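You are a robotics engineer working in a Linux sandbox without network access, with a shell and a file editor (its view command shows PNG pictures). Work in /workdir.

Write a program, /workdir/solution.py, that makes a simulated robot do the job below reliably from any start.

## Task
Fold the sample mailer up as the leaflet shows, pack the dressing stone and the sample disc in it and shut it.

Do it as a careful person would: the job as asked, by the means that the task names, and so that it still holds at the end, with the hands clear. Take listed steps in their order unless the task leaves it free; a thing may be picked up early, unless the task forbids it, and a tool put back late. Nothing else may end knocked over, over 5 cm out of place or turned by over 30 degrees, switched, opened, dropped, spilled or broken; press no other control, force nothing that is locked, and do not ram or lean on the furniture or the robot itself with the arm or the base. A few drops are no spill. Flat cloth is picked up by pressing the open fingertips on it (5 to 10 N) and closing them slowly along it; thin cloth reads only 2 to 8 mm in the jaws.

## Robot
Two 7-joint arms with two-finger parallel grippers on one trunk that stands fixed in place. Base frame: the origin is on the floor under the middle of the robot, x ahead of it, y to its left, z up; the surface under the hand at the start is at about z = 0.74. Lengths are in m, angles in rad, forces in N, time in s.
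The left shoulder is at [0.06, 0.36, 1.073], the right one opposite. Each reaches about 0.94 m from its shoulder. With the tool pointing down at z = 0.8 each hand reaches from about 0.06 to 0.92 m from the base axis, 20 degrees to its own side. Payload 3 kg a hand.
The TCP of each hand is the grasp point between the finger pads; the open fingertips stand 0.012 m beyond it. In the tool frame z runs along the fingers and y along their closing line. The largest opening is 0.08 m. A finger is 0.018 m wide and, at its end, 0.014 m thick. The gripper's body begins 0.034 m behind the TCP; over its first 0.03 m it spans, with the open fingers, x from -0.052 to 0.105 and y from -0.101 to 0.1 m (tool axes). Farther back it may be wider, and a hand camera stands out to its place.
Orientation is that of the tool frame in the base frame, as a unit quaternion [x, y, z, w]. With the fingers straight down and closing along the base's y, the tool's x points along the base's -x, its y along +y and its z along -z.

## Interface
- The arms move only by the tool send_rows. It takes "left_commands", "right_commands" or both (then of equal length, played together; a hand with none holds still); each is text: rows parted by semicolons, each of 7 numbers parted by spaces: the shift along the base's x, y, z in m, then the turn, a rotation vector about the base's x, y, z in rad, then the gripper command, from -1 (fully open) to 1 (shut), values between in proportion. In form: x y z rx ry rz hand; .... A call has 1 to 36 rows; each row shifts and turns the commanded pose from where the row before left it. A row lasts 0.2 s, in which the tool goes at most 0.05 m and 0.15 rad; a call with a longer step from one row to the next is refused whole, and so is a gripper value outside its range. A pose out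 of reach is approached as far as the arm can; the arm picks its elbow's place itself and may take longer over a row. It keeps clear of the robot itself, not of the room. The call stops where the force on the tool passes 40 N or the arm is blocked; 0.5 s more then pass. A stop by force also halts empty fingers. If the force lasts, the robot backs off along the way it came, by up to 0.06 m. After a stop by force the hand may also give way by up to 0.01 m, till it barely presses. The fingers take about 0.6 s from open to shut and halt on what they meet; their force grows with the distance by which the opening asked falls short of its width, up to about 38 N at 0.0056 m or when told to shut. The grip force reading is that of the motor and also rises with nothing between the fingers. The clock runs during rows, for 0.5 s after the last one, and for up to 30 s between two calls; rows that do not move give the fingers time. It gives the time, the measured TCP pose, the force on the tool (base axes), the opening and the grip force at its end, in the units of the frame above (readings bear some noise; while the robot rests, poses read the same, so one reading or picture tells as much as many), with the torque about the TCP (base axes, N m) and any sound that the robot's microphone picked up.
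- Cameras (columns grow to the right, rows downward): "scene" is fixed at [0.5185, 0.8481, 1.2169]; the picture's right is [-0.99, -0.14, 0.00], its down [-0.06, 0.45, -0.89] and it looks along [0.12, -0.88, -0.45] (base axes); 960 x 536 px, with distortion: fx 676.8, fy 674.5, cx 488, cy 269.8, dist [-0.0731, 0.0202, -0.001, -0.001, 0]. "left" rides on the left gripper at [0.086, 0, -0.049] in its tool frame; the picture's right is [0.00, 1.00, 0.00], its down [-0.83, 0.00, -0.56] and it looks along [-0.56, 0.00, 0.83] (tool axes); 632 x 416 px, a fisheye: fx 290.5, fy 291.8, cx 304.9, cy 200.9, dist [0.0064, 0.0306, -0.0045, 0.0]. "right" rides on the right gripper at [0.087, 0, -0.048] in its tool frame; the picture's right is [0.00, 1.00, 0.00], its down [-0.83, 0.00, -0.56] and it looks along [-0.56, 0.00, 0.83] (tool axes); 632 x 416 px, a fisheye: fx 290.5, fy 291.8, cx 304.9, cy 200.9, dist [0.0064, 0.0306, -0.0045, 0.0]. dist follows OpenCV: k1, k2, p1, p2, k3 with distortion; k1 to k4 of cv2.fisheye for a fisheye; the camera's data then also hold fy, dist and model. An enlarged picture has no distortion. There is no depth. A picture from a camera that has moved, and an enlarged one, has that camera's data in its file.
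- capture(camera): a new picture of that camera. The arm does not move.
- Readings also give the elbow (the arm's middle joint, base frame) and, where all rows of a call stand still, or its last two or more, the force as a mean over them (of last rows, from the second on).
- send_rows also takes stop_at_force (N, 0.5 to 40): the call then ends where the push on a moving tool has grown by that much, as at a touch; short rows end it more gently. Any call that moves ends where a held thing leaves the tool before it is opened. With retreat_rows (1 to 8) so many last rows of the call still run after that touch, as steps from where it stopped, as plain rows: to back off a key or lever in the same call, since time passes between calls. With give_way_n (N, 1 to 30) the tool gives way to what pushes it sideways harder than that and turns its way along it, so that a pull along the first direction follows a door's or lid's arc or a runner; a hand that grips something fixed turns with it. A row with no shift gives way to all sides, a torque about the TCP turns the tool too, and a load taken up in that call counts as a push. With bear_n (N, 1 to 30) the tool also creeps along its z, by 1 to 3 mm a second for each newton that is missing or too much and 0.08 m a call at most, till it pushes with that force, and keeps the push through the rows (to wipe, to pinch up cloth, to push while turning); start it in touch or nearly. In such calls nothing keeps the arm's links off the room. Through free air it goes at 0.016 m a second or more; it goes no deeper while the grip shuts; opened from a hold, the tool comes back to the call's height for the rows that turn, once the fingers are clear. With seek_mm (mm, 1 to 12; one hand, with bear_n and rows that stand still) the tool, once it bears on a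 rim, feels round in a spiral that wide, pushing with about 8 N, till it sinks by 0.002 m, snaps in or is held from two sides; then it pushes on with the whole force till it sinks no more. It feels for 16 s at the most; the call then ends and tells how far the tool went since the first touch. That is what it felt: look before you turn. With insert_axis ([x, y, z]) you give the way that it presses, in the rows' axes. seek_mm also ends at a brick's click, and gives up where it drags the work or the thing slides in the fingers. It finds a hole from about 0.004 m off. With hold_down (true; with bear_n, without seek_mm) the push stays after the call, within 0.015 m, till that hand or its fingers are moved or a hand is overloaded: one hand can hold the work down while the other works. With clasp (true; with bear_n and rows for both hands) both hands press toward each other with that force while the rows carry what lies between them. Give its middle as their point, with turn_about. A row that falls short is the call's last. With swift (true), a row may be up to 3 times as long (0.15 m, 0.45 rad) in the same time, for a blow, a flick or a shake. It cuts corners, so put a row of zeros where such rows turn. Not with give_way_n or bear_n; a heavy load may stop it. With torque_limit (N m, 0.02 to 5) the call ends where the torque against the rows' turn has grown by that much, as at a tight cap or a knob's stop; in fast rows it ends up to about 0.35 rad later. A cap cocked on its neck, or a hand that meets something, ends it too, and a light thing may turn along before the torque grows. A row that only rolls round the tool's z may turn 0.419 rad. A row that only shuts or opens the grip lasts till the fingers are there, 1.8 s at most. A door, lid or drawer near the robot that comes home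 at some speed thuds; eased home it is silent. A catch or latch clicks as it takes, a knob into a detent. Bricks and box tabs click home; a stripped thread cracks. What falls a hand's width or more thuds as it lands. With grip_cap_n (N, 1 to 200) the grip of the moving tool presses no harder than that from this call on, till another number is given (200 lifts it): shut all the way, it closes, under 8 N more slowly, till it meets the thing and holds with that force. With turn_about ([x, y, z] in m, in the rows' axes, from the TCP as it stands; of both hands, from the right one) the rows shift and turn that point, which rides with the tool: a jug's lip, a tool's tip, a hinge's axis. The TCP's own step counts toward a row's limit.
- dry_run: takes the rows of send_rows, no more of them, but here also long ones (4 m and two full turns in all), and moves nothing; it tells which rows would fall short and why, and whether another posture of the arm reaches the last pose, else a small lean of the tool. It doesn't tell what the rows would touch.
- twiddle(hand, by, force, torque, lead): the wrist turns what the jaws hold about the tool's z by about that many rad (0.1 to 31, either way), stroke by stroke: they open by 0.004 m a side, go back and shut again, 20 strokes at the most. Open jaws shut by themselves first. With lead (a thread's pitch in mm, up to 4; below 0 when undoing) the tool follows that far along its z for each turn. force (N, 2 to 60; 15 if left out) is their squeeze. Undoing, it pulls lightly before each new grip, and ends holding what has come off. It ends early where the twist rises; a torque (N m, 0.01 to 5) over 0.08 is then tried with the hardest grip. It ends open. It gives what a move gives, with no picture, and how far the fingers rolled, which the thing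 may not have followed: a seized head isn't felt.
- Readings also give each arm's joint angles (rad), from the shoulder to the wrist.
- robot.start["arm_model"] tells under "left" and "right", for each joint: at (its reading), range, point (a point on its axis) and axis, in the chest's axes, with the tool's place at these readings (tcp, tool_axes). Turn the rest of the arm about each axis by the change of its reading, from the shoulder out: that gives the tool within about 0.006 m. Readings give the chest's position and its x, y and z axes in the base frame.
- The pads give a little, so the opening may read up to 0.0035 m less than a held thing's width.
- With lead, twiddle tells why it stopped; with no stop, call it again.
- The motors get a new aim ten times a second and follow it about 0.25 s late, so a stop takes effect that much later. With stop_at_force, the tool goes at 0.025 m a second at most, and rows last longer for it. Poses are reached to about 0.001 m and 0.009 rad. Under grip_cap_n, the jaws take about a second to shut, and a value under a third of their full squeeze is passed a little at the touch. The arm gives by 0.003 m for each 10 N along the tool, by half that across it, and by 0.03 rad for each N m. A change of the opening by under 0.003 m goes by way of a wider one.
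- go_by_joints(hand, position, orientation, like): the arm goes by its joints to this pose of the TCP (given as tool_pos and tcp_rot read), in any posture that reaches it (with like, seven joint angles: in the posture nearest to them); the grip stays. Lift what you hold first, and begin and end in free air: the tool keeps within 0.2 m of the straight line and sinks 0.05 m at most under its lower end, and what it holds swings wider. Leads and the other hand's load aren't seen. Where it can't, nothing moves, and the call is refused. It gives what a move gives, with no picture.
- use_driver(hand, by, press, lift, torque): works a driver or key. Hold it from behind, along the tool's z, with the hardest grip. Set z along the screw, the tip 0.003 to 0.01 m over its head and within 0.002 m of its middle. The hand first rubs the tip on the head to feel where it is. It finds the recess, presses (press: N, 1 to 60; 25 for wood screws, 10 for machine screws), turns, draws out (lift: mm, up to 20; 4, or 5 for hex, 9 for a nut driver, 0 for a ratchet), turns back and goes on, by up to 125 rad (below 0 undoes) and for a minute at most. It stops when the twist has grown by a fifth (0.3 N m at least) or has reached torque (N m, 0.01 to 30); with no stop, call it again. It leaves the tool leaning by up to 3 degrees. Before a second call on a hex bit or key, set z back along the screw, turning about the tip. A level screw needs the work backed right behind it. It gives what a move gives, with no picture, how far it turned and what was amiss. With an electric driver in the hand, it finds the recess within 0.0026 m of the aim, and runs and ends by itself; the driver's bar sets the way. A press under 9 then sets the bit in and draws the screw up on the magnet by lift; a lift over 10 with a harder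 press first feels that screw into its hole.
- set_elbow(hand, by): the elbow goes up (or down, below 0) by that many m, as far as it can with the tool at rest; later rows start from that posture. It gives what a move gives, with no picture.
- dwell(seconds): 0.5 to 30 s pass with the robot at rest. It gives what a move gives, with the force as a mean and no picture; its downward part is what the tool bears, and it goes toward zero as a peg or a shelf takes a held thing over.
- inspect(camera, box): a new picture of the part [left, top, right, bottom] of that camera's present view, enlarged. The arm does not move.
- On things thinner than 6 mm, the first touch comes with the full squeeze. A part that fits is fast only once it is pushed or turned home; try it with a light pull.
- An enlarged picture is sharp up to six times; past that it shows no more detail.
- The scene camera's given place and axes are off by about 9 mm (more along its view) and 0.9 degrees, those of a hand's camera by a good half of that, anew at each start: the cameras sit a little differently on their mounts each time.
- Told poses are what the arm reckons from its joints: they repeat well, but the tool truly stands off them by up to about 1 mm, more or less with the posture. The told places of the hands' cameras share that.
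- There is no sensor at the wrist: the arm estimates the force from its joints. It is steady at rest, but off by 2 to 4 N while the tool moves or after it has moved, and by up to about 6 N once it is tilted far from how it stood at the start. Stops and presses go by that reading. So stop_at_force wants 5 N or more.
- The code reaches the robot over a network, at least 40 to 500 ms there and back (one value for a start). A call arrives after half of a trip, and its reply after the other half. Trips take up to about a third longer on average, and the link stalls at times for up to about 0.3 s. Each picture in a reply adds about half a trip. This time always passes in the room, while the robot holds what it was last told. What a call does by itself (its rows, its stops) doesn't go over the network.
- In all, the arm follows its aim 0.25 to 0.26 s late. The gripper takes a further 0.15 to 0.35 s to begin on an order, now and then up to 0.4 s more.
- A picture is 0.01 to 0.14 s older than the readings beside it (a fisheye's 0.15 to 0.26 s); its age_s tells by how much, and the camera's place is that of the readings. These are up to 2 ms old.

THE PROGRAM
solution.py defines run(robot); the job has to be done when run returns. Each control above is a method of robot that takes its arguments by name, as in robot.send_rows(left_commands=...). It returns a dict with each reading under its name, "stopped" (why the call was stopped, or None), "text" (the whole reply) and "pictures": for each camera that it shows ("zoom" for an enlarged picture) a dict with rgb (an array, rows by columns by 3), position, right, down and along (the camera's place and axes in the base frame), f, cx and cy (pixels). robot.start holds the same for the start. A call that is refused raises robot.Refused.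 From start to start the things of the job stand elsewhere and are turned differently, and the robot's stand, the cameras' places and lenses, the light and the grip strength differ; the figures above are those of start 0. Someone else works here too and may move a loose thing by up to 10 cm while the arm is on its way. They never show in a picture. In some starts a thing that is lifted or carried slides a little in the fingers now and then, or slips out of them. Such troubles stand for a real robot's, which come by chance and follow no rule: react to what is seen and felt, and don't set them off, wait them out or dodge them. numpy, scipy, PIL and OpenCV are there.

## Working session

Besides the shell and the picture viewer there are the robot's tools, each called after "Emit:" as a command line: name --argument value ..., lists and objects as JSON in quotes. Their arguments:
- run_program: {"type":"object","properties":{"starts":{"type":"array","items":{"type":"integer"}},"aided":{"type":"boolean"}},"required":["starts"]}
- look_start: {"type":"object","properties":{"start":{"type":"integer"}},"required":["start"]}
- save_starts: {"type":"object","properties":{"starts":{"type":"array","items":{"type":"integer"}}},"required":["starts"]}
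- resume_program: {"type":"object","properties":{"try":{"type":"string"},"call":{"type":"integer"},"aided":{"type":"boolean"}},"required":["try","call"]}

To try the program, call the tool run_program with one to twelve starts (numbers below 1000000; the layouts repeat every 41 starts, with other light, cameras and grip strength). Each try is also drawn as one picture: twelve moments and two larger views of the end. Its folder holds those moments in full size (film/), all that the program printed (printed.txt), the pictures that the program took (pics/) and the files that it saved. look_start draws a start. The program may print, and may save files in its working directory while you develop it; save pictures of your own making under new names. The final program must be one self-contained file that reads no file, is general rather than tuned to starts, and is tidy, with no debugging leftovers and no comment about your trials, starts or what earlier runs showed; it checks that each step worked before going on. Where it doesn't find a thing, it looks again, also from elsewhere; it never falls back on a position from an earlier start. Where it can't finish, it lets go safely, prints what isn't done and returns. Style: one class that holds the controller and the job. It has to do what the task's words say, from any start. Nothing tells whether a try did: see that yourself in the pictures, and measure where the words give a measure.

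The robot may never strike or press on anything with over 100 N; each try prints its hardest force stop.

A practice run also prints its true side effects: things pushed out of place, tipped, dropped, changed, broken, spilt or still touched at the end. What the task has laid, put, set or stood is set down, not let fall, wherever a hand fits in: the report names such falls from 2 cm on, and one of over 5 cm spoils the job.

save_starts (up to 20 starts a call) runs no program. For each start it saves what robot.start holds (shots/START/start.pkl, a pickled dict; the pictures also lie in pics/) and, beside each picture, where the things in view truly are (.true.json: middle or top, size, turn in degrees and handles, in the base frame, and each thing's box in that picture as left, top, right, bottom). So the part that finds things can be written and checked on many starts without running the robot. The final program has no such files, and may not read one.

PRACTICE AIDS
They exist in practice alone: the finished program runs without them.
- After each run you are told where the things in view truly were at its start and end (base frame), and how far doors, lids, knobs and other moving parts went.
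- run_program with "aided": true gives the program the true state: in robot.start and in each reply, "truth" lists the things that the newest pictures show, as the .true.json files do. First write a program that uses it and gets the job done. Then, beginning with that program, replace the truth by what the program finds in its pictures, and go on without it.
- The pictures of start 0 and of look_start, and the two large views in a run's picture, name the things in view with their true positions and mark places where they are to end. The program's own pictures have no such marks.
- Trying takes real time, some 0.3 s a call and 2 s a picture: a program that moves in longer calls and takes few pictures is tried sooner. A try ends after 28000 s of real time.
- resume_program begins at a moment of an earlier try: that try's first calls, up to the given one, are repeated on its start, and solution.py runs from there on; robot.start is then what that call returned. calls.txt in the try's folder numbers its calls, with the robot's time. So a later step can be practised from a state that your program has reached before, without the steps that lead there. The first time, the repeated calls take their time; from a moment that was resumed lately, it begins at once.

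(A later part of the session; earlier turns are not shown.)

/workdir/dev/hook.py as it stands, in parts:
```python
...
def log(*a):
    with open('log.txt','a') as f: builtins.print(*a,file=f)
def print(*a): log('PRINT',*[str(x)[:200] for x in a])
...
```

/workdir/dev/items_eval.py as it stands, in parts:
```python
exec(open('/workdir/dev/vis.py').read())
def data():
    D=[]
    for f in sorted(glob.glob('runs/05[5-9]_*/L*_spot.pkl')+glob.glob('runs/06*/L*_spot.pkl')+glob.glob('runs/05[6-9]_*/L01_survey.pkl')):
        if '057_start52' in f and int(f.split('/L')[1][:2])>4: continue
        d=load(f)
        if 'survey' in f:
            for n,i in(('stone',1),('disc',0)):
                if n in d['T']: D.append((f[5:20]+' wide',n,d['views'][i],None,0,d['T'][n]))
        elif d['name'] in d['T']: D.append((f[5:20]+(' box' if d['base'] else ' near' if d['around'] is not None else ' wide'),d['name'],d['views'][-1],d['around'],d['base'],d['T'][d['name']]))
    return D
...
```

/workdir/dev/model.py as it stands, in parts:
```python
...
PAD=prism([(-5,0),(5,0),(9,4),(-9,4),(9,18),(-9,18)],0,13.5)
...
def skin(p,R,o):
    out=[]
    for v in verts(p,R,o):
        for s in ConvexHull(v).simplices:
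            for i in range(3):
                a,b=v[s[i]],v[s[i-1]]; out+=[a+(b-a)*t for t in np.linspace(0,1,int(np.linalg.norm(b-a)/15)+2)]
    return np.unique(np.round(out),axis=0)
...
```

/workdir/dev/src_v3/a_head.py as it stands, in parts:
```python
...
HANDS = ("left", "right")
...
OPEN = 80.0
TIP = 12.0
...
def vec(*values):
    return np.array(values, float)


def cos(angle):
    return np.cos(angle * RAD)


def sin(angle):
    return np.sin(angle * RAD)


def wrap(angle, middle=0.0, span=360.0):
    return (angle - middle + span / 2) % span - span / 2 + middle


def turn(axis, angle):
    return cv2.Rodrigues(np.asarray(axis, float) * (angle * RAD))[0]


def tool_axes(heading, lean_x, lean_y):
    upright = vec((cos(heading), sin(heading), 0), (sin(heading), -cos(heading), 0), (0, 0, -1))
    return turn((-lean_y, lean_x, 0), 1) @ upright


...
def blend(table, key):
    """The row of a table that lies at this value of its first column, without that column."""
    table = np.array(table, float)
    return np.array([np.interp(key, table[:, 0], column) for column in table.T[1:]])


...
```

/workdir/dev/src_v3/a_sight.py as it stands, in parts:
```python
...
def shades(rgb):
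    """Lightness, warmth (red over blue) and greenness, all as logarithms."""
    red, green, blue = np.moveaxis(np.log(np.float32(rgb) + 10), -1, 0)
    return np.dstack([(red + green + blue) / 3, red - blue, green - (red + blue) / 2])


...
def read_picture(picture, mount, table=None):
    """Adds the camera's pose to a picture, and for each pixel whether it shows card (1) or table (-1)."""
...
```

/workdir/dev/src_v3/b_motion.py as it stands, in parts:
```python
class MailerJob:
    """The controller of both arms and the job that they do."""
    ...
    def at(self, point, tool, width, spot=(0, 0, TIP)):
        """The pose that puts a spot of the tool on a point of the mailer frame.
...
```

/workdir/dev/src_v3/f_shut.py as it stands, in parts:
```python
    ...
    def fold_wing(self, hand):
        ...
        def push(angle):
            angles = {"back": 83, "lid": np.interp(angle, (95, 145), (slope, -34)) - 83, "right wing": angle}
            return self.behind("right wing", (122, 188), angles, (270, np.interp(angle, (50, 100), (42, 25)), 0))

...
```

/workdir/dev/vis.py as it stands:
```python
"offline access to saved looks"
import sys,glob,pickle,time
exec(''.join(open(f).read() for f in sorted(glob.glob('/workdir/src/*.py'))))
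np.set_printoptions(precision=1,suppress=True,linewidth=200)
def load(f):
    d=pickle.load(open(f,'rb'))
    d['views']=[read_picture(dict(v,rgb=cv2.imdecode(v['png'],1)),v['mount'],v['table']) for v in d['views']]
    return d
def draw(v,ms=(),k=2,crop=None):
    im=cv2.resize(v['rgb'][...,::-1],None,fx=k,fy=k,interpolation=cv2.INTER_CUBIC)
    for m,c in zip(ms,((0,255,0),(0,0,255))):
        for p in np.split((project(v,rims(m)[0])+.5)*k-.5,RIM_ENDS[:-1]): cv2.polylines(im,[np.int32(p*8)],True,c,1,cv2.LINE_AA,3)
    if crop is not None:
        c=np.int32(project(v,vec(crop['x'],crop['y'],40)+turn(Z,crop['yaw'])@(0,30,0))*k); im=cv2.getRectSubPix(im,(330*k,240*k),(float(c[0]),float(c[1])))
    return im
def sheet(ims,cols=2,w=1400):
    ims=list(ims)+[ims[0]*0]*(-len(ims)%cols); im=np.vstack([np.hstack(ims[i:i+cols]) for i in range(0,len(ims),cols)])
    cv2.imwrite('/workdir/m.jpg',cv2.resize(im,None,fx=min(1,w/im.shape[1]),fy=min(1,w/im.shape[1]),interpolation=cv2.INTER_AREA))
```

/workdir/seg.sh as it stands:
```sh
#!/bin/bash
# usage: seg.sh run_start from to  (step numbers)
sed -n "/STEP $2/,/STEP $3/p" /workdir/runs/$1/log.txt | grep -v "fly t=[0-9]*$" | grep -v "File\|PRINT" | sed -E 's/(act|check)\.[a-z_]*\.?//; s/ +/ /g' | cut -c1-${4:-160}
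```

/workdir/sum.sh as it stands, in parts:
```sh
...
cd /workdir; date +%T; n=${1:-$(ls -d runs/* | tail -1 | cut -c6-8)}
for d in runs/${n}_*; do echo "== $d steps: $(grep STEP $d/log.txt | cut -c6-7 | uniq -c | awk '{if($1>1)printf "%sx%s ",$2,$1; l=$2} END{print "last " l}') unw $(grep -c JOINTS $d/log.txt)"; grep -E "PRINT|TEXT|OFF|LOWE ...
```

```bash
cd /workdir && ./seg.sh 059_start47 17 99 190 | grep -v "withdraw" | head -70; echo ======; ./seg.sh 059_start48 18 99 170 | head -40
```

```text
STEP 17raiselid #365
#366 release t=764 d=[ 3. -0.9] -0.3 lw=2.9
#367 release.let_go.grip t=766 d=[ 3. -0.8] -0.3
#368 release.let_go t=767 d=[ 3. -0.9] -0.4
LOOK27 17raiselid 0.007 #372 [493.5 3.4 -92.3] d=[ 1.4 -0.2] 0.2
#375 press_rim.press_on.land t=780 d=[ 1.4 -0.2] 0.2
#376 press_rim.press_on.bear_down t=782 d=[ 1.5 -0.2] 0.2 |l e=[1. 0. 6.7] F=[ 0 -5 21]
#378 t=788 d=[ 1.4 -0.1] 0.2 |l e=[0.9 0.3 6.7] F=[-2 -3 22]
#379 t=795 lid=62 d=[ 1.8 -0.2] -0.1 |l e=[0.1 0.9 5.2] F=[-3 -3 19]
#381 t=802 lid=18 back=91 d=[ 1.9 -0. ] -0.3 |l e=[0.2 1.1 5.2] F=[-4 -3 19]
LOOK28 17raiselid 0.010 #387 [493.6 4.3 -92.8] d=[ 2.8 -0.1] 0.2
STEP 18shutlid #387
#388 press_rim.press_on.bear_down t=811 d=[ 2.8 -0. ] 0.2 |l e=[0.1 1.2 6.9] F=[-2 -5 21]
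#390 reach_in t=815 d=[ 2.9 -0. ] 0.2 |l e=[0.1 1.3 6.9] F=[ 0 -2 22]
#391 follow t=823 tuck=105 lid=59 d=[3. 0.3] 0.3 |l e=[0.5 1.5 6.9] F=[-2 -2 21] |r e=[-1.3 1.2 7.3] F=[ 2 -2 15]
#392 release t=824 d=[3. 0.3] 0.3 |r e=[-1.3 1.1 7.3] F=[ 2 -3 15] rw=53.1
#393 release t=826 d=[3.1 0.3] 0.3 |r e=[-1.3 1.1 7.3] F=[ 3 -2 15] rw=53.1
#394 follow t=830 tuck=91 lid=66 front=83 back=87 d=[2.8 2.4] -0.1 |r e=[0. 0. 0.] F=[-1 -5 5] TEXT ['stopped in row 17 (right hand): the force on the tool passed its limit at 44 N (the read
#399 view_from.fly t=838 tuck=65
LOOK29 18shutlid 0.014 #402 [467.3 -17.6 -99.6] d=[1.7 0.5] 0.5 front=86/83 back=85/87 lid=9/8
STEP 18shutlid #402
#405 press_rim.press_on.land t=848 Lbe=89 d=[1.7 0.1] 0.4
#406 press_rim.press_on.bear_down t=849 d=[1.7 0.1] 0.4 |l e=[-0.7 0.8 5.5] F=[-1 -3 19]
#408 reach_in t=854 d=[1.7 0.1] 0.4 |l e=[-0.9 0.9 5.5] F=[ 0 -4 17]
#409 follow t=862 tuck=102 lid=73 d=[1.7 0.5] 0.4 |l e=[-0.8 1.1 5.5] F=[ 0 -2 16] rw=53.2
#410 release t=862 d=[1.7 0.5] 0.4 rw=53.1
#411 release t=864 d=[1.6 0.6] 0.4 rw=53.1
#412 follow t=870 tuck=88 lid=88 back=85 d=[ 0.8 -1.4] 0.0 |r e=[-0.7 0.5 7. ] F=[ 6 -6 22] rw=55.4
#414 t=884 d=[ 0.9 -1.4] 0.0
LOOK30 18shutlid 0.009 #418 [464.9 -16.3 -99.4] d=[1.7 1.1] -0.1 front=83/83 tuck=91/88
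STEP 18shutlid #422
#425 press_rim.press_on.land t=900 d=[1.9 0. ] -0.1 |l e=[-0.3 0.4 0.8] F=[-1 -1 8]
#426 press_rim.press_on.bear_down t=902 d=[1.9 0. ] -0.1 |l e=[-0.8 0.8 6.2] F=[-1 -1 21]
#428 reach_in t=906 d=[1.9 0.1] -0.1 |l e=[-0.8 0.9 6.1] F=[ 1 -2 21]
#429 release t=907 d=[1.9 0.1] -0.1 |l e=[-0.1 0.1 0.3] F=[ 3 -1 7]
#430 release t=909 d=[1.8 0.1] -0.1
#431 follow t=913 d=[1.7 0.3] -0.1 |r e=[-0.4 0.8 7. ] F=[ 5 -1 19]
#433 t=927 d=[ 2.1 -0.6] 0.1
LOOK32 18shutlid 0.008 #437 [463.9 -16.2 -99.4] d=[1.7 1.6] -0.1 tuck=90/86
JOINTS right 941.2 [0.038, -0.279, 0.024, 2.468, 0.017, 0.956, -0.724] None [ 0.5 -0.3 -0.1]
STEP 18shutlid #443
CRASH Traceback (most recent call last):
 j.limit=3; j.run()
 ~~~~~^^
 while plan and self.carry_out(*plan[0][1:]):
 ~~~~~~~~~~~~~~^^^^^^^^^^^^^^
 self.attempt(action)
 ~~~~~~~~~~~~^^^^^^^^
 return bool(action())
 ~~~~~~^^
 if s.tries.count(i)>s.limit: raise SystemError('dev limit')
 ^^^^^^^^^^^^^^^^^^^^^^^^^^^^^^
SystemError: dev limit

======
STEP 18shutlid #413
#414 press_rim.press_on.bear_down t=834 d=[0.8 1.5] -0.2 |l e=[-0.8 1.3 7. ] F=[-2 1 15]
#416 reach_in t=838 d=[0.8 1.6] -0.3 |l e=[-0.8 1.4 6.9] F=[-2 0 15]
#417 follow t=846 tuck=106 lid=64 d=[0.8 1.9] -0.2 |l e=[-1. 1.6 6.9] F=[-3 1 16]
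#418 release t=847 d=[1.1 2.8] -0.0
#419 release t=849 d=[1.1 2.8] -0.0
#420 follow t=854 tuck=98 lid=83 d=[-0.5 -0.5] 0.1 tilt1 |r e=[-1.5 0.2 6.1] F=[ 2 -5 12] rw=57.2
#422 t=868 d=[0.2 2.6] 0.3
LOOK33 18shutlid 0.008 #426 [508.5 3.7 -90. ] d=[0.7 1.5] 0.0 lid=90/82 tuck=87/97 Rt=81/88 Ri=98/92
JOINTS right 881.8 [0.04, -0.281, 0.026, 2.463, 0.016, 0.958, -0.733] None [ 0.6 -0.4 -0.4]
STEP 18shutlid #432
#435 press_rim.press_on.land t=887 d=[0.3 1.1] 0.4
#436 press_rim.press_on.bear_down t=889 d=[0.2 1.1] 0.4 |l e=[0.3 0.3 6.6] F=[ 0 -2 18]
#438 reach_in t=893 d=[0.3 1.3] 0.3 |l e=[-0. 0.6 6.5] F=[-2 -3 18]
#439 release t=894 d=[0.3 1.3] 0.3
#440 release t=896 d=[0.3 1.2] 0.3
#441 follow t=900 tuck=91 lid=89 d=[0.3 1.2] 0.3
#443 t=914 d=[0.3 1.2] 0.4
LOOK35 18shutlid 0.008 #447 [508.2 3.7 -90.1] d=[0.7 1.8] 0.1 tuck=86/90 Rt=81/88 Ri=98/92
```

```bash
cd /workdir && cat > /tmp/a.py <<'E'
exec(open('dev/vis.py').read())
import re
for r in sorted(glob.glob('runs/05[6-9]_*')):
    fs=sorted(glob.glob(r+'/L*_17raiselid.pkl'))
    if not fs: continue
    d=pickle.load(open(fs[-1],'rb')); t=d['truth']; m=d['after']; R=turn(Z,-t['yaw'])
    it=[ (R@(1000*vec(*d['T'][n]['centre'])-(t['x'],t['y'],740))) for n in ('stone','disc')]
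    L=open(r+'/log.txt').read(); fl=[re.sub(r'.*follow t=\d+| d=\[.*?\] \S+|\|l e=.*?F=\[.*?\]','',l) for l in L.split('\n') if 'follow t=' in l][:2]
    print(r[5:],'f%.0f b%.0f/%.0f l%.0f t%.0f W%.0f %.0f'%(t['front'],t['back'],m['back'],t['lid'],t['tuck'],t['left wing'],t['right wing']),(R@(t['x']-m['x'],t['y']-m['y'],0))[:2],np.round(it[0]),'%.0f'%wrap(d['T']['stone']['yaw']-t['yaw'],0,180),np.round(it[1][:2]),re.sub(' +',' ',' ||'.join(fl))[:130])
E
python3 /tmp/a.py
```

```text
056_start15 f90 b91/91 l18 t64 W97 96 [ 1.6 -0.3] [22. -0. 11.] 36 [-26.  21.]  Lw=107 lid=65 tuck=105 || lid=90 tuck=90
056_start18 f90 b91/91 l18 t64 W94 95 [2.1 1.3] [24. -1. 11.] 36 [-27.  21.]  lid=65 tuck=105 || lid=91 tuck=89 |r e=[1.1 0.4 0.4] F=[3 3 5]
056_start24 f90 b91/92 l18 t64 W94 95 [ 2.8 -0.8] [22.  3. 11.] 37 [-27.  22.]  lid=66 tuck=105 || lid=90 tuck=90
056_start32 f90 b91/90 l18 t63 W95 95 [ 1.9 -1. ] [22.  1. 11.] 37 [-28.  21.]  Lw=100 lid=64 tuck=108 |r e=[-1.8 0.3 2.7] F=[-1 -5 7] || lid=90 tuck=90 |r e=[-1.2 1.3 2.2] F=[ 1 -2 6]
057_start43 f90 b91/92 l18 t64 W96 96 [ 2.9 -0.2] [22.  2. 11.] 37 [-26.  22.]  lid=66 tuck=105 || lid=90 tuck=90
057_start44 f90 b91/89 l18 t64 W93 95 [3.4 0.1] [26.  3. 11.] 38 [-28.  22.]  lid=65 tuck=105 || lid=90 tuck=90
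057_start49 f90 b91/92 l18 t64 W96 95 [1.2 0.9] [22.  0. 11.] 36 [-27.  19.]  lid=65 tuck=105 Lw=102 || lid=90 tuck=90
057_start50 f90 b91/90 l18 t64 W94 94 [ 1.3 -0.1] [22.  1. 11.] 37 [-27.  20.]  tuck=105 lid=64 |r e=[-0.6 -0.5 2.1] F=[-1 -3 7] || tuck=90 lid=89
057_start64 f90 b91/91 l18 t64 W95 94 [ 0.3 -0.3] [24. -2. 11.] 37 [-27.  23.]  lid=64 tuck=106 || lid=90 tuck=90
057_start71 f90 b91/90 l18 t64 W96 95 [1.7 0.1] [21.  2. 11.] 37 [-27.  22.]  lid=63 tuck=106 || lid=90 tuck=90
057_start76 f90 b91/88 l19 t64 W96 96 [1.8 1.7] [22. -2. 11.] 36 [-28.  18.]  lid=63 tuck=109 |r e=[-0.6 -0.7 2.4] F=[-1 -2 7] || lid=90 tuck=90
057_start79 f90 b91/91 l18 t64 W95 95 [4.1 0.3] [21.  2. 11.] 37 [-27.  22.]  lid=65 tuck=106 || lid=90 tuck=90
059_start41 f90 b91/92 l18 t64 W93 95 [ 0.4 -0.3] [25.  3. 11.] 36 [-27.  23.]  lid=65 tuck=105 || lid=90 tuck=89
059_start42 f90 b91/88 l18 t64 W95 94 [1.1 0. ] [22.  1. 11.] 37 [-26.  20.]  tuck=110 lid=63 rw=54.7 || tuck=90 lid=89
059_start46 f90 b91/89 l18 t64 W97 96 [0.8 1.1] [22. -2. 11.] 36 [-27.  20.]  lid=64 tuck=108 || lid=90 tuck=89
059_start47 f91 b91/92 l18 t64 W96 95 [ 2.8 -0.1] [21.  2. 11.] 37 [-26.  21.]  tuck=105 lid=59 |r e=[-1.3 1.2 7.3] F=[ 2 -2 15] || tuck=91 lid=66 front=83 back=87 |r e=[0. 0. 0.] F=[-1 -5 5] TEXT ['stopped in
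059_start48 f90 b91/89 l17 t64 W94 95 [0.8 1.5] [24.  0. 11.] 38 [-28.  23.]  tuck=106 lid=64 || tuck=98 lid=83 tilt1 |r e=[-1.5 0.2 6.1] F=[ 2 -5 12] rw=57.2
059_start51 f90 b91/93 l18 t64 W94 94 [ 1.8 -0.7] [23.  1. 11.] 37 [-27.  21.]  Lw=99 lid=64 tuck=106 || lid=90 tuck=90
059_start52 f91 b91/91 l18 t63 W95 95 [3.9 0.1] [20.  1. 11.] 37 [-28.  24.]  lid=64 tuck=106 |r e=[-0.9 0.5 2.6] F=[ 3 -1 7] || lid=89 tuck=90 |r e=[-0.5 0.7 1.7] F=[5 1 6]
059_start53 f90 b91/91 l19 t64 W94 95 [ 1.6 -0.1] [23. -1. 11.] 37 [-28.  22.]  lid=65 tuck=105 || lid=90 tuck=89
059_start54 f90 b91/90 l18 t63 W95 94 [1.7 0.8] [21. -1. 11.] 37 [-26.  20.]  Lw=100 tuck=106 lid=64 |r e=[-1.1 0.8 3.1] F=[-2 4 5] || tuck=90 lid=90
059_start62 f90 b91/89 l19 t64 W95 95 [2.6 1.9] [22. -1. 11.] 37 [-27.  19.]  tuck=105 lid=64 || tuck=90 lid=89
```

```bash
cd /workdir && cat > /tmp/b.py <<'E'
exec(open('dev/vis.py').read())
import json
o=[]
for f in glob.glob('shots/*/start.pkl'):
    s=pickle.load(open(f,'rb'))
    for h in HANDS:
        v=read_picture(s['pictures'][h],np.zeros(6)); sh=shades(cv2.GaussianBlur(np.float32(v['rgb']),(0,0),.8)); w=sh[...,1]-v['table']
        m=cv2.erode(np.uint8((w>0.55)&(sh[...,0]>4.3)),np.ones((9,9)))>0
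        if m.sum()>1500: o.append((round(float(np.median(w[m])),2),round(float(v['table']),2),f.split('/')[1],h[0]))
o.sort(); print(len(o),o[:14],o[-6:],np.median([a[0] for a in o]))
E
python3 /tmp/b.py
```

```text
172 [(0.62, -0.24, '31', 'l'), (0.63, -0.23, '31', 'r'), (0.66, -0.28, '5037', 'r'), (0.7, -0.13, '45', 'l'), (0.72, -0.17, '32', 'r'), (0.72, -0.17, '45', 'r'), (0.73, -0.34, '2', 'l'), (0.73, -0.29, '33', 'r'), (0.74, -0.32, '16', 'r'), (0.74, -0.24, '16', 'l'), (0.75, -0.27, '33', 'l'), (0.75, -0.14, '5029', 'l'), (0.76, -0.35, '5037', 'l'), (0.76, -0.21, '5035', 'r')] [(1.05, -0.27, '5020', 'l'), (1.06, -0.52, '5015', 'l'), (1.06, -0.44, '29', 'l'), (1.07, -0.49, '1', 'l'), (1.08, -0.36, '11', 'l'), (1.09, -0.39, '13', 'l')] 0.925
```

```bash
cd /workdir && cat > /tmp/a.py <<'E'
exec(open('dev/vis.py').read())
ims=[]
for f in sorted(glob.glob('runs/059_start4[78]/L*_18*.pkl')):
    d=load(f); t=d['truth']; m=d['after']; R=turn(Z,-t['yaw'])
    it=[ (R@(1000*vec(*d['T'][n]['centre'])-(t['x'],t['y'],740))) for n in ('stone','disc')]
    print(f[5:],'f%.0f b%.0f/%.0f l%.0f t%.0f W%.0f %.0f'%(t['front'],t['back'],m['back'],t['lid'],t['tuck'],t['left wing'],t['right wing']),np.round(it[0]),'%.0f'%wrap(d['T']['stone']['yaw']-t['yaw'],0,180),np.round(it[1][:2]))
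    if 'L29' in f or 'L30' in f or 'L33' in f: ims+=[draw(v,[],4,crop=m)[200:760,330:990] for v in d['views'][:2]]
s=pickle.load(open('shots/31/start.pkl','rb')); ims+=[cv2.resize(s['pictures'][h]['rgb'][...,::-1],(660,560)) for h in HANDS]
sheet(ims,4,1800)
E
python3 /tmp/a.py; ls runs/059_start47; tail -5 runs/059_start47/calls.txt | cut -c1-300
```

```text
059_start47/L29_18shutlid.pkl f83 b87/85 l8 t65 W95 95 [ 23. -11.  11.] 36 [-30.   7.]
059_start47/L30_18shutlid.pkl f83 b85/85 l88 t88 W95 95 [ 24. -10.  11.] 36 [-30.   7.]
059_start47/L32_18shutlid.pkl f83 b84/84 l89 t86 W95 95 [ 24. -10.  11.] 35 [-30.   7.]
059_start48/L33_18shutlid.pkl f90 b91/92 l82 t97 W94 94 [25. -0. 11.] 37 [-28.  23.]
059_start48/L35_18shutlid.pkl f89 b91/92 l89 t90 W94 94 [24. -0. 11.] 37 [-28.  22.]
L01_survey.pkl
L02_spot.pkl
L03_spot.pkl
L04_01putitemsaside.pkl
L05_other.pkl
L06_02layblankacross.pkl
L07_03creasewalls.pkl
L08_03creasewalls.pkl
L09_04raisefrontwall.pkl
L10_05raisebackwall.pkl
L11_06turnmailertofa.pkl
L12_07foldrightearsi.pkl
L13_08foldleftearsin.pkl
L14_09standbackwallu.pkl
L15_10rollleftsideov.pkl
L16_11rollrightsideo.pkl
L17_12laylidback.pkl
L18_spot.pkl
L19_13packstone.pkl
L20_spot.pkl
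L21_14packdisc.pkl
L22_spot.pkl
L23_14packdisc.pkl
L24_spot.pkl
L25_15foldleftwingin.pkl
L26_16foldrightwingi.pkl
L27_17raiselid.pkl
L28_17raiselid.pkl
L29_18shutlid.pkl
L30_18shutlid.pkl
L31_other.pkl
L32_18shutlid.pkl
S0_0.pkl
S105_5.pkl
S122_6.pkl
S136_7.pkl
S160_8.pkl
S16_1.pkl
S185_9.pkl
S195_10.pkl
S222_11.pkl
S260_12.pkl
S275_13.pkl
S296_14.pkl
S322_15.pkl
S342_16.pkl
S365_17.pkl
S387_18.pkl
S402_18.pkl
S422_18.pkl
S42_2.pkl
S443_18.pkl
S55_3.pkl
S90_4.pkl
calls.txt
film
film.png
joints.txt
log.txt
pics
printed.txt
solution.py
439 935.7 s dwell
440 935.9 s capture
441 936.1 s capture
442 939.2 s send_rows
443 941.2 s go_by_joints
```

View /workdir/m.jpg

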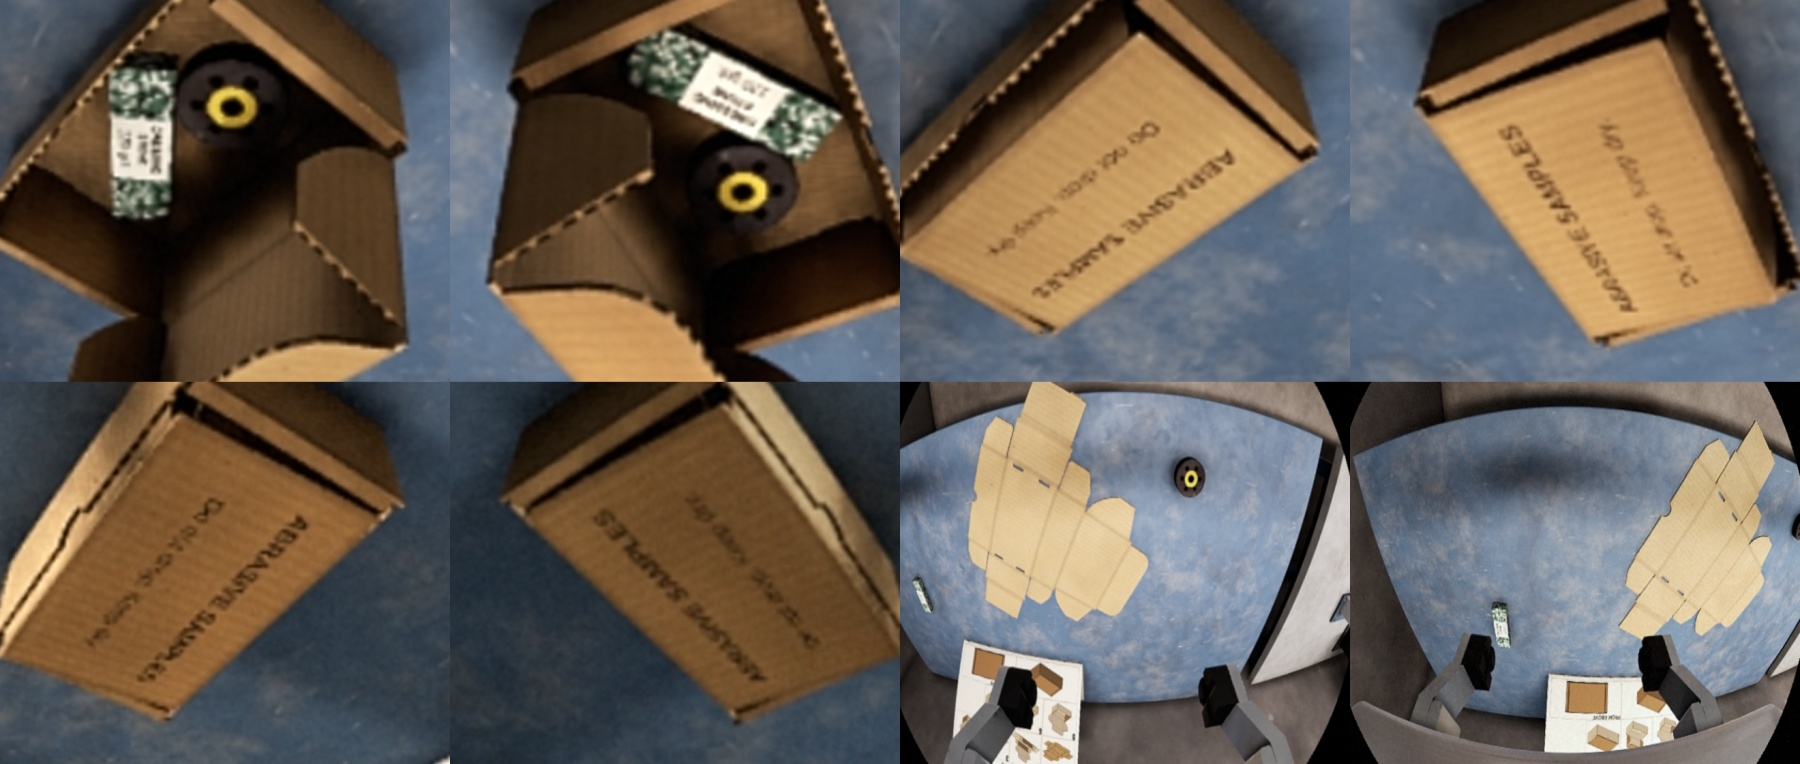

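```bash
cd /workdir && grep -H "left the tool" runs/05[3-9]*/log.txt | grep TEXT | sed -E 's/ d=\[.*TEXT/ /' | cut -c6-190; cat > /tmp/a.py <<'E'
exec(open('dev/vis.py').read())
import sys; sys.path.insert(0,'dev')
import model as M
from scipy.spatial import cKDTree
SK=M.skin(np.zeros(3),np.eye(3),80); T=cKDTree(M.skin(np.zeros(3),np.eye(3),0))
j=MailerJob.__new__(MailerJob); j.mailer={'x':0,'y':0,'yaw':0}; j.side=1
def gap(a,b):
    P=(SK@tool_axes(*a[3:6]).T+a[:3]-b[:3])@tool_axes(*b[3:6]); d,i=T.query(P); k=d.argmin(); return '%.0f w%s h%s'%(d[k],SK[k],T.data[i[k]])
for a in (0,14,30,40,50,60,70,82):
    lean, relief = blend([(14, 3, 0), (30, 9, 0.5), (50, 18, 3.5), (82, 34, 5)], a)
    h=j.at((30,79,0),(90,0,lean),0,(8,0,TIP)); w=j.at((30,54-164*cos(a),164*sin(a)),(180,0,1),OPEN,(0,OPEN/2+PAD,TIP))
    print(a,lean,gap(w,h),w[:3],h[:3])
E
python3 /tmp/a.py; grep -h "tip_floor\|press_on" runs/059_start53/joints.txt | head -30 | cut -c1-150;  grep -h "tip_floor" runs/059_start55/joints.txt | sed -n 7,9p; grep -h "tip_floor" runs/059_start45/joints.txt | sed -n 7,10p; grep -h "meet the other" runs/059_start53/log.txt | sed 's/.*TEXT//' | cut -c1-500
```

```text
056_start32/log.txt:#333 act.pack t=659  ['stopped in row 3 (left hand): the held thing left the tool; the commanded pose is now the measured one']
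057_start44/log.txt:#36 act.park.set_down t=50  ['stopped in row 3 (left hand): the held thing left the tool; the commanded pose is now the measured one']
057_start44/log.txt:#325 act.pack t=633  ['stopped in row 19 (left hand): the held thing left the tool; the commanded pose is now the measured one']
057_start62/log.txt:#243 act.roll_side t=571  ['stopped in row 2 (right hand): the held thing left the tool; the commanded pose is now the measured one']
057_start64/log.txt:#263 act.pack t=574  ['stopped in row 27 (right hand): the held thing left the tool; the commanded pose is now the measured one']
057_start64/log.txt:#318 act.pack t=663  ['stopped in row 8 (left hand): the held thing left the tool; the commanded pose is now the measured one']
059_start46/log.txt:#314 act.pack t=641  ['stopped in row 8 (left hand): the held thing left the tool; the commanded pose is now the measured one']
059_start48/log.txt:#307 act.pack t=630  ['stopped in row 8 (left hand): the held thing left the tool; the commanded pose is now the measured one']
059_start52/log.txt:#35 act.park.set_down t=60  ['stopped in row 11 (left hand): the held thing left the tool; the commanded pose is now the measured one']
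059_start52/log.txt:#321 act.roll_side t=660 Ri=106  ['stopped in row 5 (right hand): the held thing left the tool; the commanded pose is now the measured one']
059_start52/log.txt:#384 act.pack t=770  ['stopped in row 18 (left hand): the held thing left the tool; the commanded pose is now the measured one']
059_start53/log.txt:#314 act.pack t=640  ['stopped in row 23 (right hand): the held thing left the tool; the commanded pose is now the measured one']
0 3.0 77 w[  -6.  100. -100.] h[ -70.    6. -128.] [  30.     -163.2824   12.9319] [30.     71.639  12.4022]
14 3.0 65 w[  -6.  100. -100.] h[ -70.    6. -128.] [  30.     -158.4109   52.6071] [30.     71.639  12.4022]
30 9.0 64 w[-28. 100. -56.] h[ -70.   30. -128.] [  30.     -141.3106   94.9319] [30.     72.9757 13.1037]
40 13.5 60 w[-20. 100. -41.] h[ -70.   18. -128.] [  30.     -124.9137  118.349 ] [30.     74.0224 13.536 ]
50 18.0 54 w[ -5. 100. -34.] h[ -70.    6. -128.] [  30.     -104.6996  138.5632] [30.     75.0998 13.8848]
60 23.0 50 w[ 15. 100. -34.] h[ -70.  -20. -138.] [ 30.     -81.2824 154.96  ] [30.     76.3247 14.1719]
70 28.0 46 w[  5. 100. -34.] h[ -70.  -10. -148.] [ 30.     -55.3737 167.0415] [30.     77.5701 14.3511]
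82 34.0 39 w[  5. 100. -34.] h[ -70.    0. -158.] [ 30.     -22.1068 175.3358] [30.    79.078 14.422]
#57 act.crease_walls.press_on.rest.fly l [500 330 300 135   0   0  80] [-0.2 -0.3  0.3  2.5  0.1  1.  -0.8]
#58 act.crease_walls.press_on.land.fly r [546 -77  84 -87   0  -3   0] [ 1.1  0.5 -0.5  2.2  0.6  0.6 -1.5]
#59 act.crease_walls.press_on.land r [546 -77  14 -87   0  -3   0] [ 1.   0.7 -0.4  2.1  0.7  0.5 -1.6]
#60 act.crease_walls.press_on.bear_down r [546 -77   8 -87   0  -3   0] [ 1.   0.7 -0.4  2.1  0.7  0.5 -1.6]
#61 act.crease_walls.tip_floor.land.fly l [533 168  81   3   0  -1  80] [-0.   0.4  0.4  2.3 -0.4  0.5 -2.4]
#62 act.crease_walls.tip_floor.land l [533 168  11   3   0  -1  80] [ 0.   0.6  0.3  2.3 -0.5  0.3 -2.4]
#63 act.crease_walls.tip_floor l [533 168  14   3   0  -1  80] [ 0.   0.6  0.3  2.3 -0.5  0.4 -2.3]
#64 act.crease_walls.tip_floor l [533 164  14   3   0  -1  80] [ 0.1  0.6  0.3  2.3 -0.5  0.4 -2.3]
#65 act.crease_walls.tip_floor l [533 162  14   3   0  -1  80] [ 0.1  0.6  0.3  2.3 -0.5  0.4 -2.3]
#66 act.crease_walls.tip_floor l [533 161  14   3   0  -1  80] [ 0.1  0.6  0.3  2.3 -0.5  0.4 -2.3]
#67 act.crease_walls.tip_floor l [533 159  14   3   0  -1  80] [ 0.1  0.6  0.3  2.3 -0.5  0.4 -2.3]
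#68 act.crease_walls.tip_floor l [533 155  12   3   0  -1  80] [ 0.1  0.6  0.3  2.3 -0.5  0.4 -2.3]
#69 act.crease_walls.tip_floor l [536 105 135   3   0  -1  80] [-0.   0.3  0.5  2.2 -0.3  0.6 -2.4]
#69 act.crease_walls.tip_floor r [547 -82  18 -87   1 -17   0] [ 0.7  0.6 -0.2  2.1  1.   0.4 -2. ]
#78 act.crease_walls.press_on.rest.fly l [500 330 300 135   0   0  80] [-0.2 -0.3  0.3  2.5  0.1  1.  -0.8]
#79 act.crease_walls.press_on.land.fly r [547 -94  84 -87   0  -3   0] [ 0.8  0.4 -0.3  2.2  0.4  0.5 -1.4]
#80 act.crease_walls.press_on.land r [547 -94  14 -87   0  -3   0] [ 0.7  0.6 -0.2  2.2  0.4  0.4 -1.4]
#81 act.crease_walls.press_on.bear_down r [547 -94   9 -87   0  -3   0] [ 0.7  0.6 -0.2  2.2  0.4  0.4 -1.4]
#82 act.crease_walls.tip_floor.reach_in.fly l [535 154 117   3   0  -1  80] [-0.   0.3  0.4  2.3 -0.3  0.6 -2.5]
#83 act.crease_walls.tip_floor.reach_in l [535 155  62   3   0  -1  80] [ 0.   0.4  0.3  2.3 -0.4  0.4 -2.4]
#84 act.crease_walls.tip_floor l [540  68 151   3   0  -1  80] [ 0.1  0.3  0.5  2.2 -0.2  0.7 -2.4]
#84 act.crease_walls.tip_floor r [ 549 -100   18  -87    1  -21    0] [ 0.3  0.6  0.2  2.2  0.8  0.3 -2. ]
#93 act.crease_walls.press_on.rest.fly l [500 330 300 135   0   0  80] [-0.1 -0.3  0.2  2.5  0.1  1.  -0.8]
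#94 act.crease_walls.press_on.land.fly r [ 550 -130   84  -87    0   -3    0] [ 0.3  0.4  0.1  2.3  0.   0.5 -1.2]
#95 act.crease_walls.press_on.land r [ 550 -130   14  -87    0   -3    0] [ 0.3  0.6  0.1  2.2  0.   0.3 -1.2]
#96 act.crease_walls.press_on.bear_down r [ 550 -130    9  -87    0   -3    0] [ 0.4  0.6  0.1  2.2  0.   0.3 -1.2]
#97 act.crease_walls.tip_floor.reach_in.fly l [537 118 133   3   0  -1  80] [ 0.1  0.3  0.3  2.3 -0.2  0.6 -2.5]
#98 act.crease_walls.tip_floor.reach_in l [537 119  78   3   0  -1  80] [ 0.2  0.4  0.3  2.3 -0.3  0.5 -2.4]
#99 act.crease_walls.tip_floor l [545 -37 175   3   0  -1  80] [ 0.3  0.4  0.4  1.9 -0.2  0.8 -2.3]
#99 act.crease_walls.tip_floor r [ 551 -138   16  -87    2  -34    0] [-0.5  0.8  0.8  2.3  0.3  0.2 -1.8]
#67 act.crease_walls.tip_floor l [538  61 167   3   0   0  80] [ 0.2  0.3  0.4  2.2 -0.2  0.7 -2.4]
#67 act.crease_walls.tip_floor r [544 -86  15 -87   2 -34   0] [ 0.   0.7  0.5  2.2  0.7  0.2 -1.9]
#80 act.crease_walls.tip_floor.reach_in.fly l [531 170 134   3   0  -1  80] [ 0.1  0.2  0.2  2.4 -0.1  0.6 -2.6]
#66 act.crease_walls.tip_floor l [564  20 177   1   0  -1  80] [ 0.3  0.4  0.4  2.  -0.2  0.8 -2.4]
#66 act.crease_walls.tip_floor r [566 -81  15 -89   0 -34   0] [-0.5  1.   0.8  2.2 -0.3  0.2 -1.3]
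#68 act.crease_walls.tip_floor l [563 147 118   1   0  -1  80] [ 0.1  0.4  0.3  2.2 -0.2  0.6 -2.6]
 ['left hand out of reach, approached as far as the arm can: row 22 (row 22: the arm would meet the other arm; short by 0.004 m and 0.0 rad)']
 ['left hand out of reach, approached as far as the arm can: row 1 (row 1: the arm would meet the other arm; short by 0.006 m and 0.0 rad)']
 ['left hand out of reach, approached as far as the arm can: row 15 (row 15: the arm would meet the other arm; short by 0.005 m and 0.0 rad)']
 ['left hand out of reach, approached as far as the arm can: row 1 (row 1: the arm would meet the other arm; short by 0.004 m and 0.0 rad)']
```

```bash
cd /workdir && cat dev/arm.py; for r in 059_start53 059_start55 057_start49; do grep "meet the other" runs/$r/log.txt | grep tip_floor | cut -c1-4; done;  grep -h "tip_floor" runs/057_start49/joints.txt | sed -n 6,9p; grep -h "meet the other" runs/057_start49/log.txt | head -1| sed 's/.*TEXT//' | cut -c1-200; echo; for d in runs/05[6-9]*; do grep -h "crease_walls.tip_floor r.* -34 " $d/joints.txt | head -1 | cut -c30-; done
```

```text
"FK/IK of the arms from the arm model (mm, z from table)"
import pickle,numpy as np,cv2
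_m=pickle.load(open('/workdir/shots/16/start.pkl','rb'))['arm_model']
AM={h:{k:np.array(v,float) for k,v in _m[h].items()} for h in('left','right')}
def fk(h,q):
    m=AM[h]; R=np.eye(3); t=np.array([0,0,333.]); P=[];A=[]
    for p,a,d in zip(m['point']*1000,m['axis'],q-m['at']):
        P.append(R@p+t); A.append(R@a); r=cv2.Rodrigues(a*d)[0]; t=t+R@(p-r@p); R=R@r
    return R@m['tcp']*1000+t,R@m['tool_axes'].T,np.array(P),np.array(A)
def ik(h,p,R,q,q3=0.):
    q=np.array(q,float); q[2]=q3
    for _ in range(40):
        p0,R0,P,A=fk(h,q); e=np.r_[(p-p0)/400,cv2.Rodrigues(R@R0.T)[0][:,0]]
        if abs(e).max()<2e-3: break
        J=np.c_[np.cross(A,p0-P)/400,A].T; J[:,2]=0
        d=J.T@np.linalg.solve(J@J.T+1e-4*np.eye(6),e); q+=d*min(1,0.4/abs(d).max())
    return q,P,A
#69 
#84 
#67 
#66 
#65 act.crease_walls.tip_floor l [511 158  12   3   0  -1  80] [ 0.2  0.5  0.2  2.4 -0.4  0.3 -2.4]
#66 act.crease_walls.tip_floor l [518  21 179   3   0   0  80] [ 0.2  0.3  0.4  2.1 -0.2  0.7 -2.3]
#66 act.crease_walls.tip_floor r [522 -85  15 -87   2 -34   0] [-0.4  0.8  0.8  2.3  0.5  0.1 -1.8]
#68 act.crease_walls.tip_floor l [512 143 118   3   0  -1  80] [ 0.1  0.3  0.4  2.4 -0.2  0.5 -2.5]
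 ['left hand out of reach, approached as far as the arm can: row 33 (row 33: the arm would meet the other arm; short by 0.005 m and 0.0 rad)']

r r [578 -86  15 -87   2 -34   0] [-0.3  0.8  0.7  2.1  0.4  0.2 -1.8]
r r [534 -86  15 -87   2 -34   0] [-0.4  0.9  0.8  2.3  0.   0.1 -1.5]
r r [630 -79  16 -89   1 -34   0] [-0.1  0.9  0.6  1.9  0.5  0.4 -1.8]
r r [620 -79  15 -90   0 -34   0] [-0.3  0.9  0.7  2.   0.1  0.3 -1.5]
r r [522 -85  15 -87   2 -34   0] [-0.4  0.8  0.8  2.3  0.5  0.1 -1.8]
r r [617 -82  15 -93  -2 -34   0] [-0.3  0.9  0.7  2.   0.1  0.2 -1.5]
r r [650 -82  14 -93  -2 -34   0] [-0.1  0.9  0.6  1.9  0.5  0.3 -1.8]
r r [570 -81  14 -92  -1 -34   0] [-0.5  1.   0.8  2.2 -0.6  0.2 -1. ]
r r [615 -79  15 -90   0 -34   0] [-0.4  0.9  0.7  2.   0.   0.2 -1.5]
r r [573 -79  15 -90   0 -34   0] [-0.4  0.9  0.8  2.2 -0.1  0.1 -1.4]
r r [566 -81  15 -89   0 -34   0] [-0.5  1.   0.8  2.2 -0.3  0.2 -1.3]
r r [511 -82  15 -93  -2 -34   0] [-0.4  0.8  0.8  2.4  0.2 -0.  -1.6]
r r [ 551 -138   16  -87    2  -34    0] [-0.5  0.8  0.8  2.3  0.3  0.2 -1.8]
r r [544 -86  15 -87   2 -34   0] [ 0.   0.7  0.5  2.2  0.7  0.2 -1.9]
r r [650 -82  14 -93  -2 -34   0] [-0.2  0.9  0.6  1.9  0.5  0.3 -1.8]
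```

```bash
cd /workdir && cat > /tmp/a.py <<'E'
exec(open('dev/vis.py').read())
import sys; sys.path.insert(0,'dev')
import model as M, arm
SK=M.skin(np.zeros(3),np.eye(3),80)
cases=[((536,105,135,3,0,-1),(547,-82,18,-87,1,-17),(0.7,0.6,-0.2,2.1,1.,0.4,-2.),48),
((540,68,151,3,0,-1),(549,-100,18,-87,1,-21),(0.3,0.6,0.2,2.2,0.8,0.3,-2.),57),
((538,61,167,3,0,0),(544,-86,15,-87,2,-26),(0.009, 0.661, 0.478, 2.199, 0.682, 0.23, -1.901),67),
((518,21,179,3,0,0),(522,-85,15,-87,2,-34),(-0.4,0.8,0.8,2.3,0.5,0.1,-1.8),82),
((564,20,177,1,0,-1),(566,-81,15,-89,0,-34),(-0.5,1.,0.8,2.2,-0.3,0.2,-1.3),82)]
for w,h,q,a in cases:
    q,P,A=arm.ik('right',vec(*h[:3]),tool_axes(*h[3:]),q,q[2]); o=[]
    corner=vec(*w[:3])+tool_axes(*w[3:])@(0,53.5,12)
    for b in (0,10,20,30):
        R=tool_axes(w[3],0,w[5]+b); S=(SK-(0,53.5,12))@R.T+corner
        o.append([int(np.linalg.norm(S-c,axis=1).min()) for c in (P[5]+80*A[5],P[5]-80*A[5],P[5],P[6])])
    print(a,q,o)
E
python3 /tmp/a.py
```

```text
48 [ 0.732   0.6173 -0.2     2.1265  1.0006  0.4469 -1.9699] [[48, 200, 123, 127], [66, 213, 138, 138], [83, 225, 151, 150], [96, 235, 163, 161]]
57 [ 0.2827  0.5981  0.2     2.1827  0.7979  0.3181 -1.9384] [[47, 199, 123, 126], [64, 211, 136, 137], [78, 222, 148, 148], [91, 232, 158, 153]]
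67 [-0.0023  0.6683  0.478   2.198   0.6423  0.2448 -1.8768] [[54, 203, 127, 132], [66, 215, 139, 143], [79, 224, 150, 146], [91, 235, 160, 146]]
82 [-0.4036  0.8344  0.8     2.3089  0.2924  0.1017 -1.7345] [[62, 205, 130, 128], [74, 215, 141, 128], [85, 225, 151, 128], [95, 236, 162, 128]]
82 [-0.4749  0.9633  0.8     2.1823 -0.259   0.1459 -1.2862] [[108, 220, 157, 122], [119, 231, 167, 122], [129, 242, 177, 122], [139, 253, 188, 122]]
```

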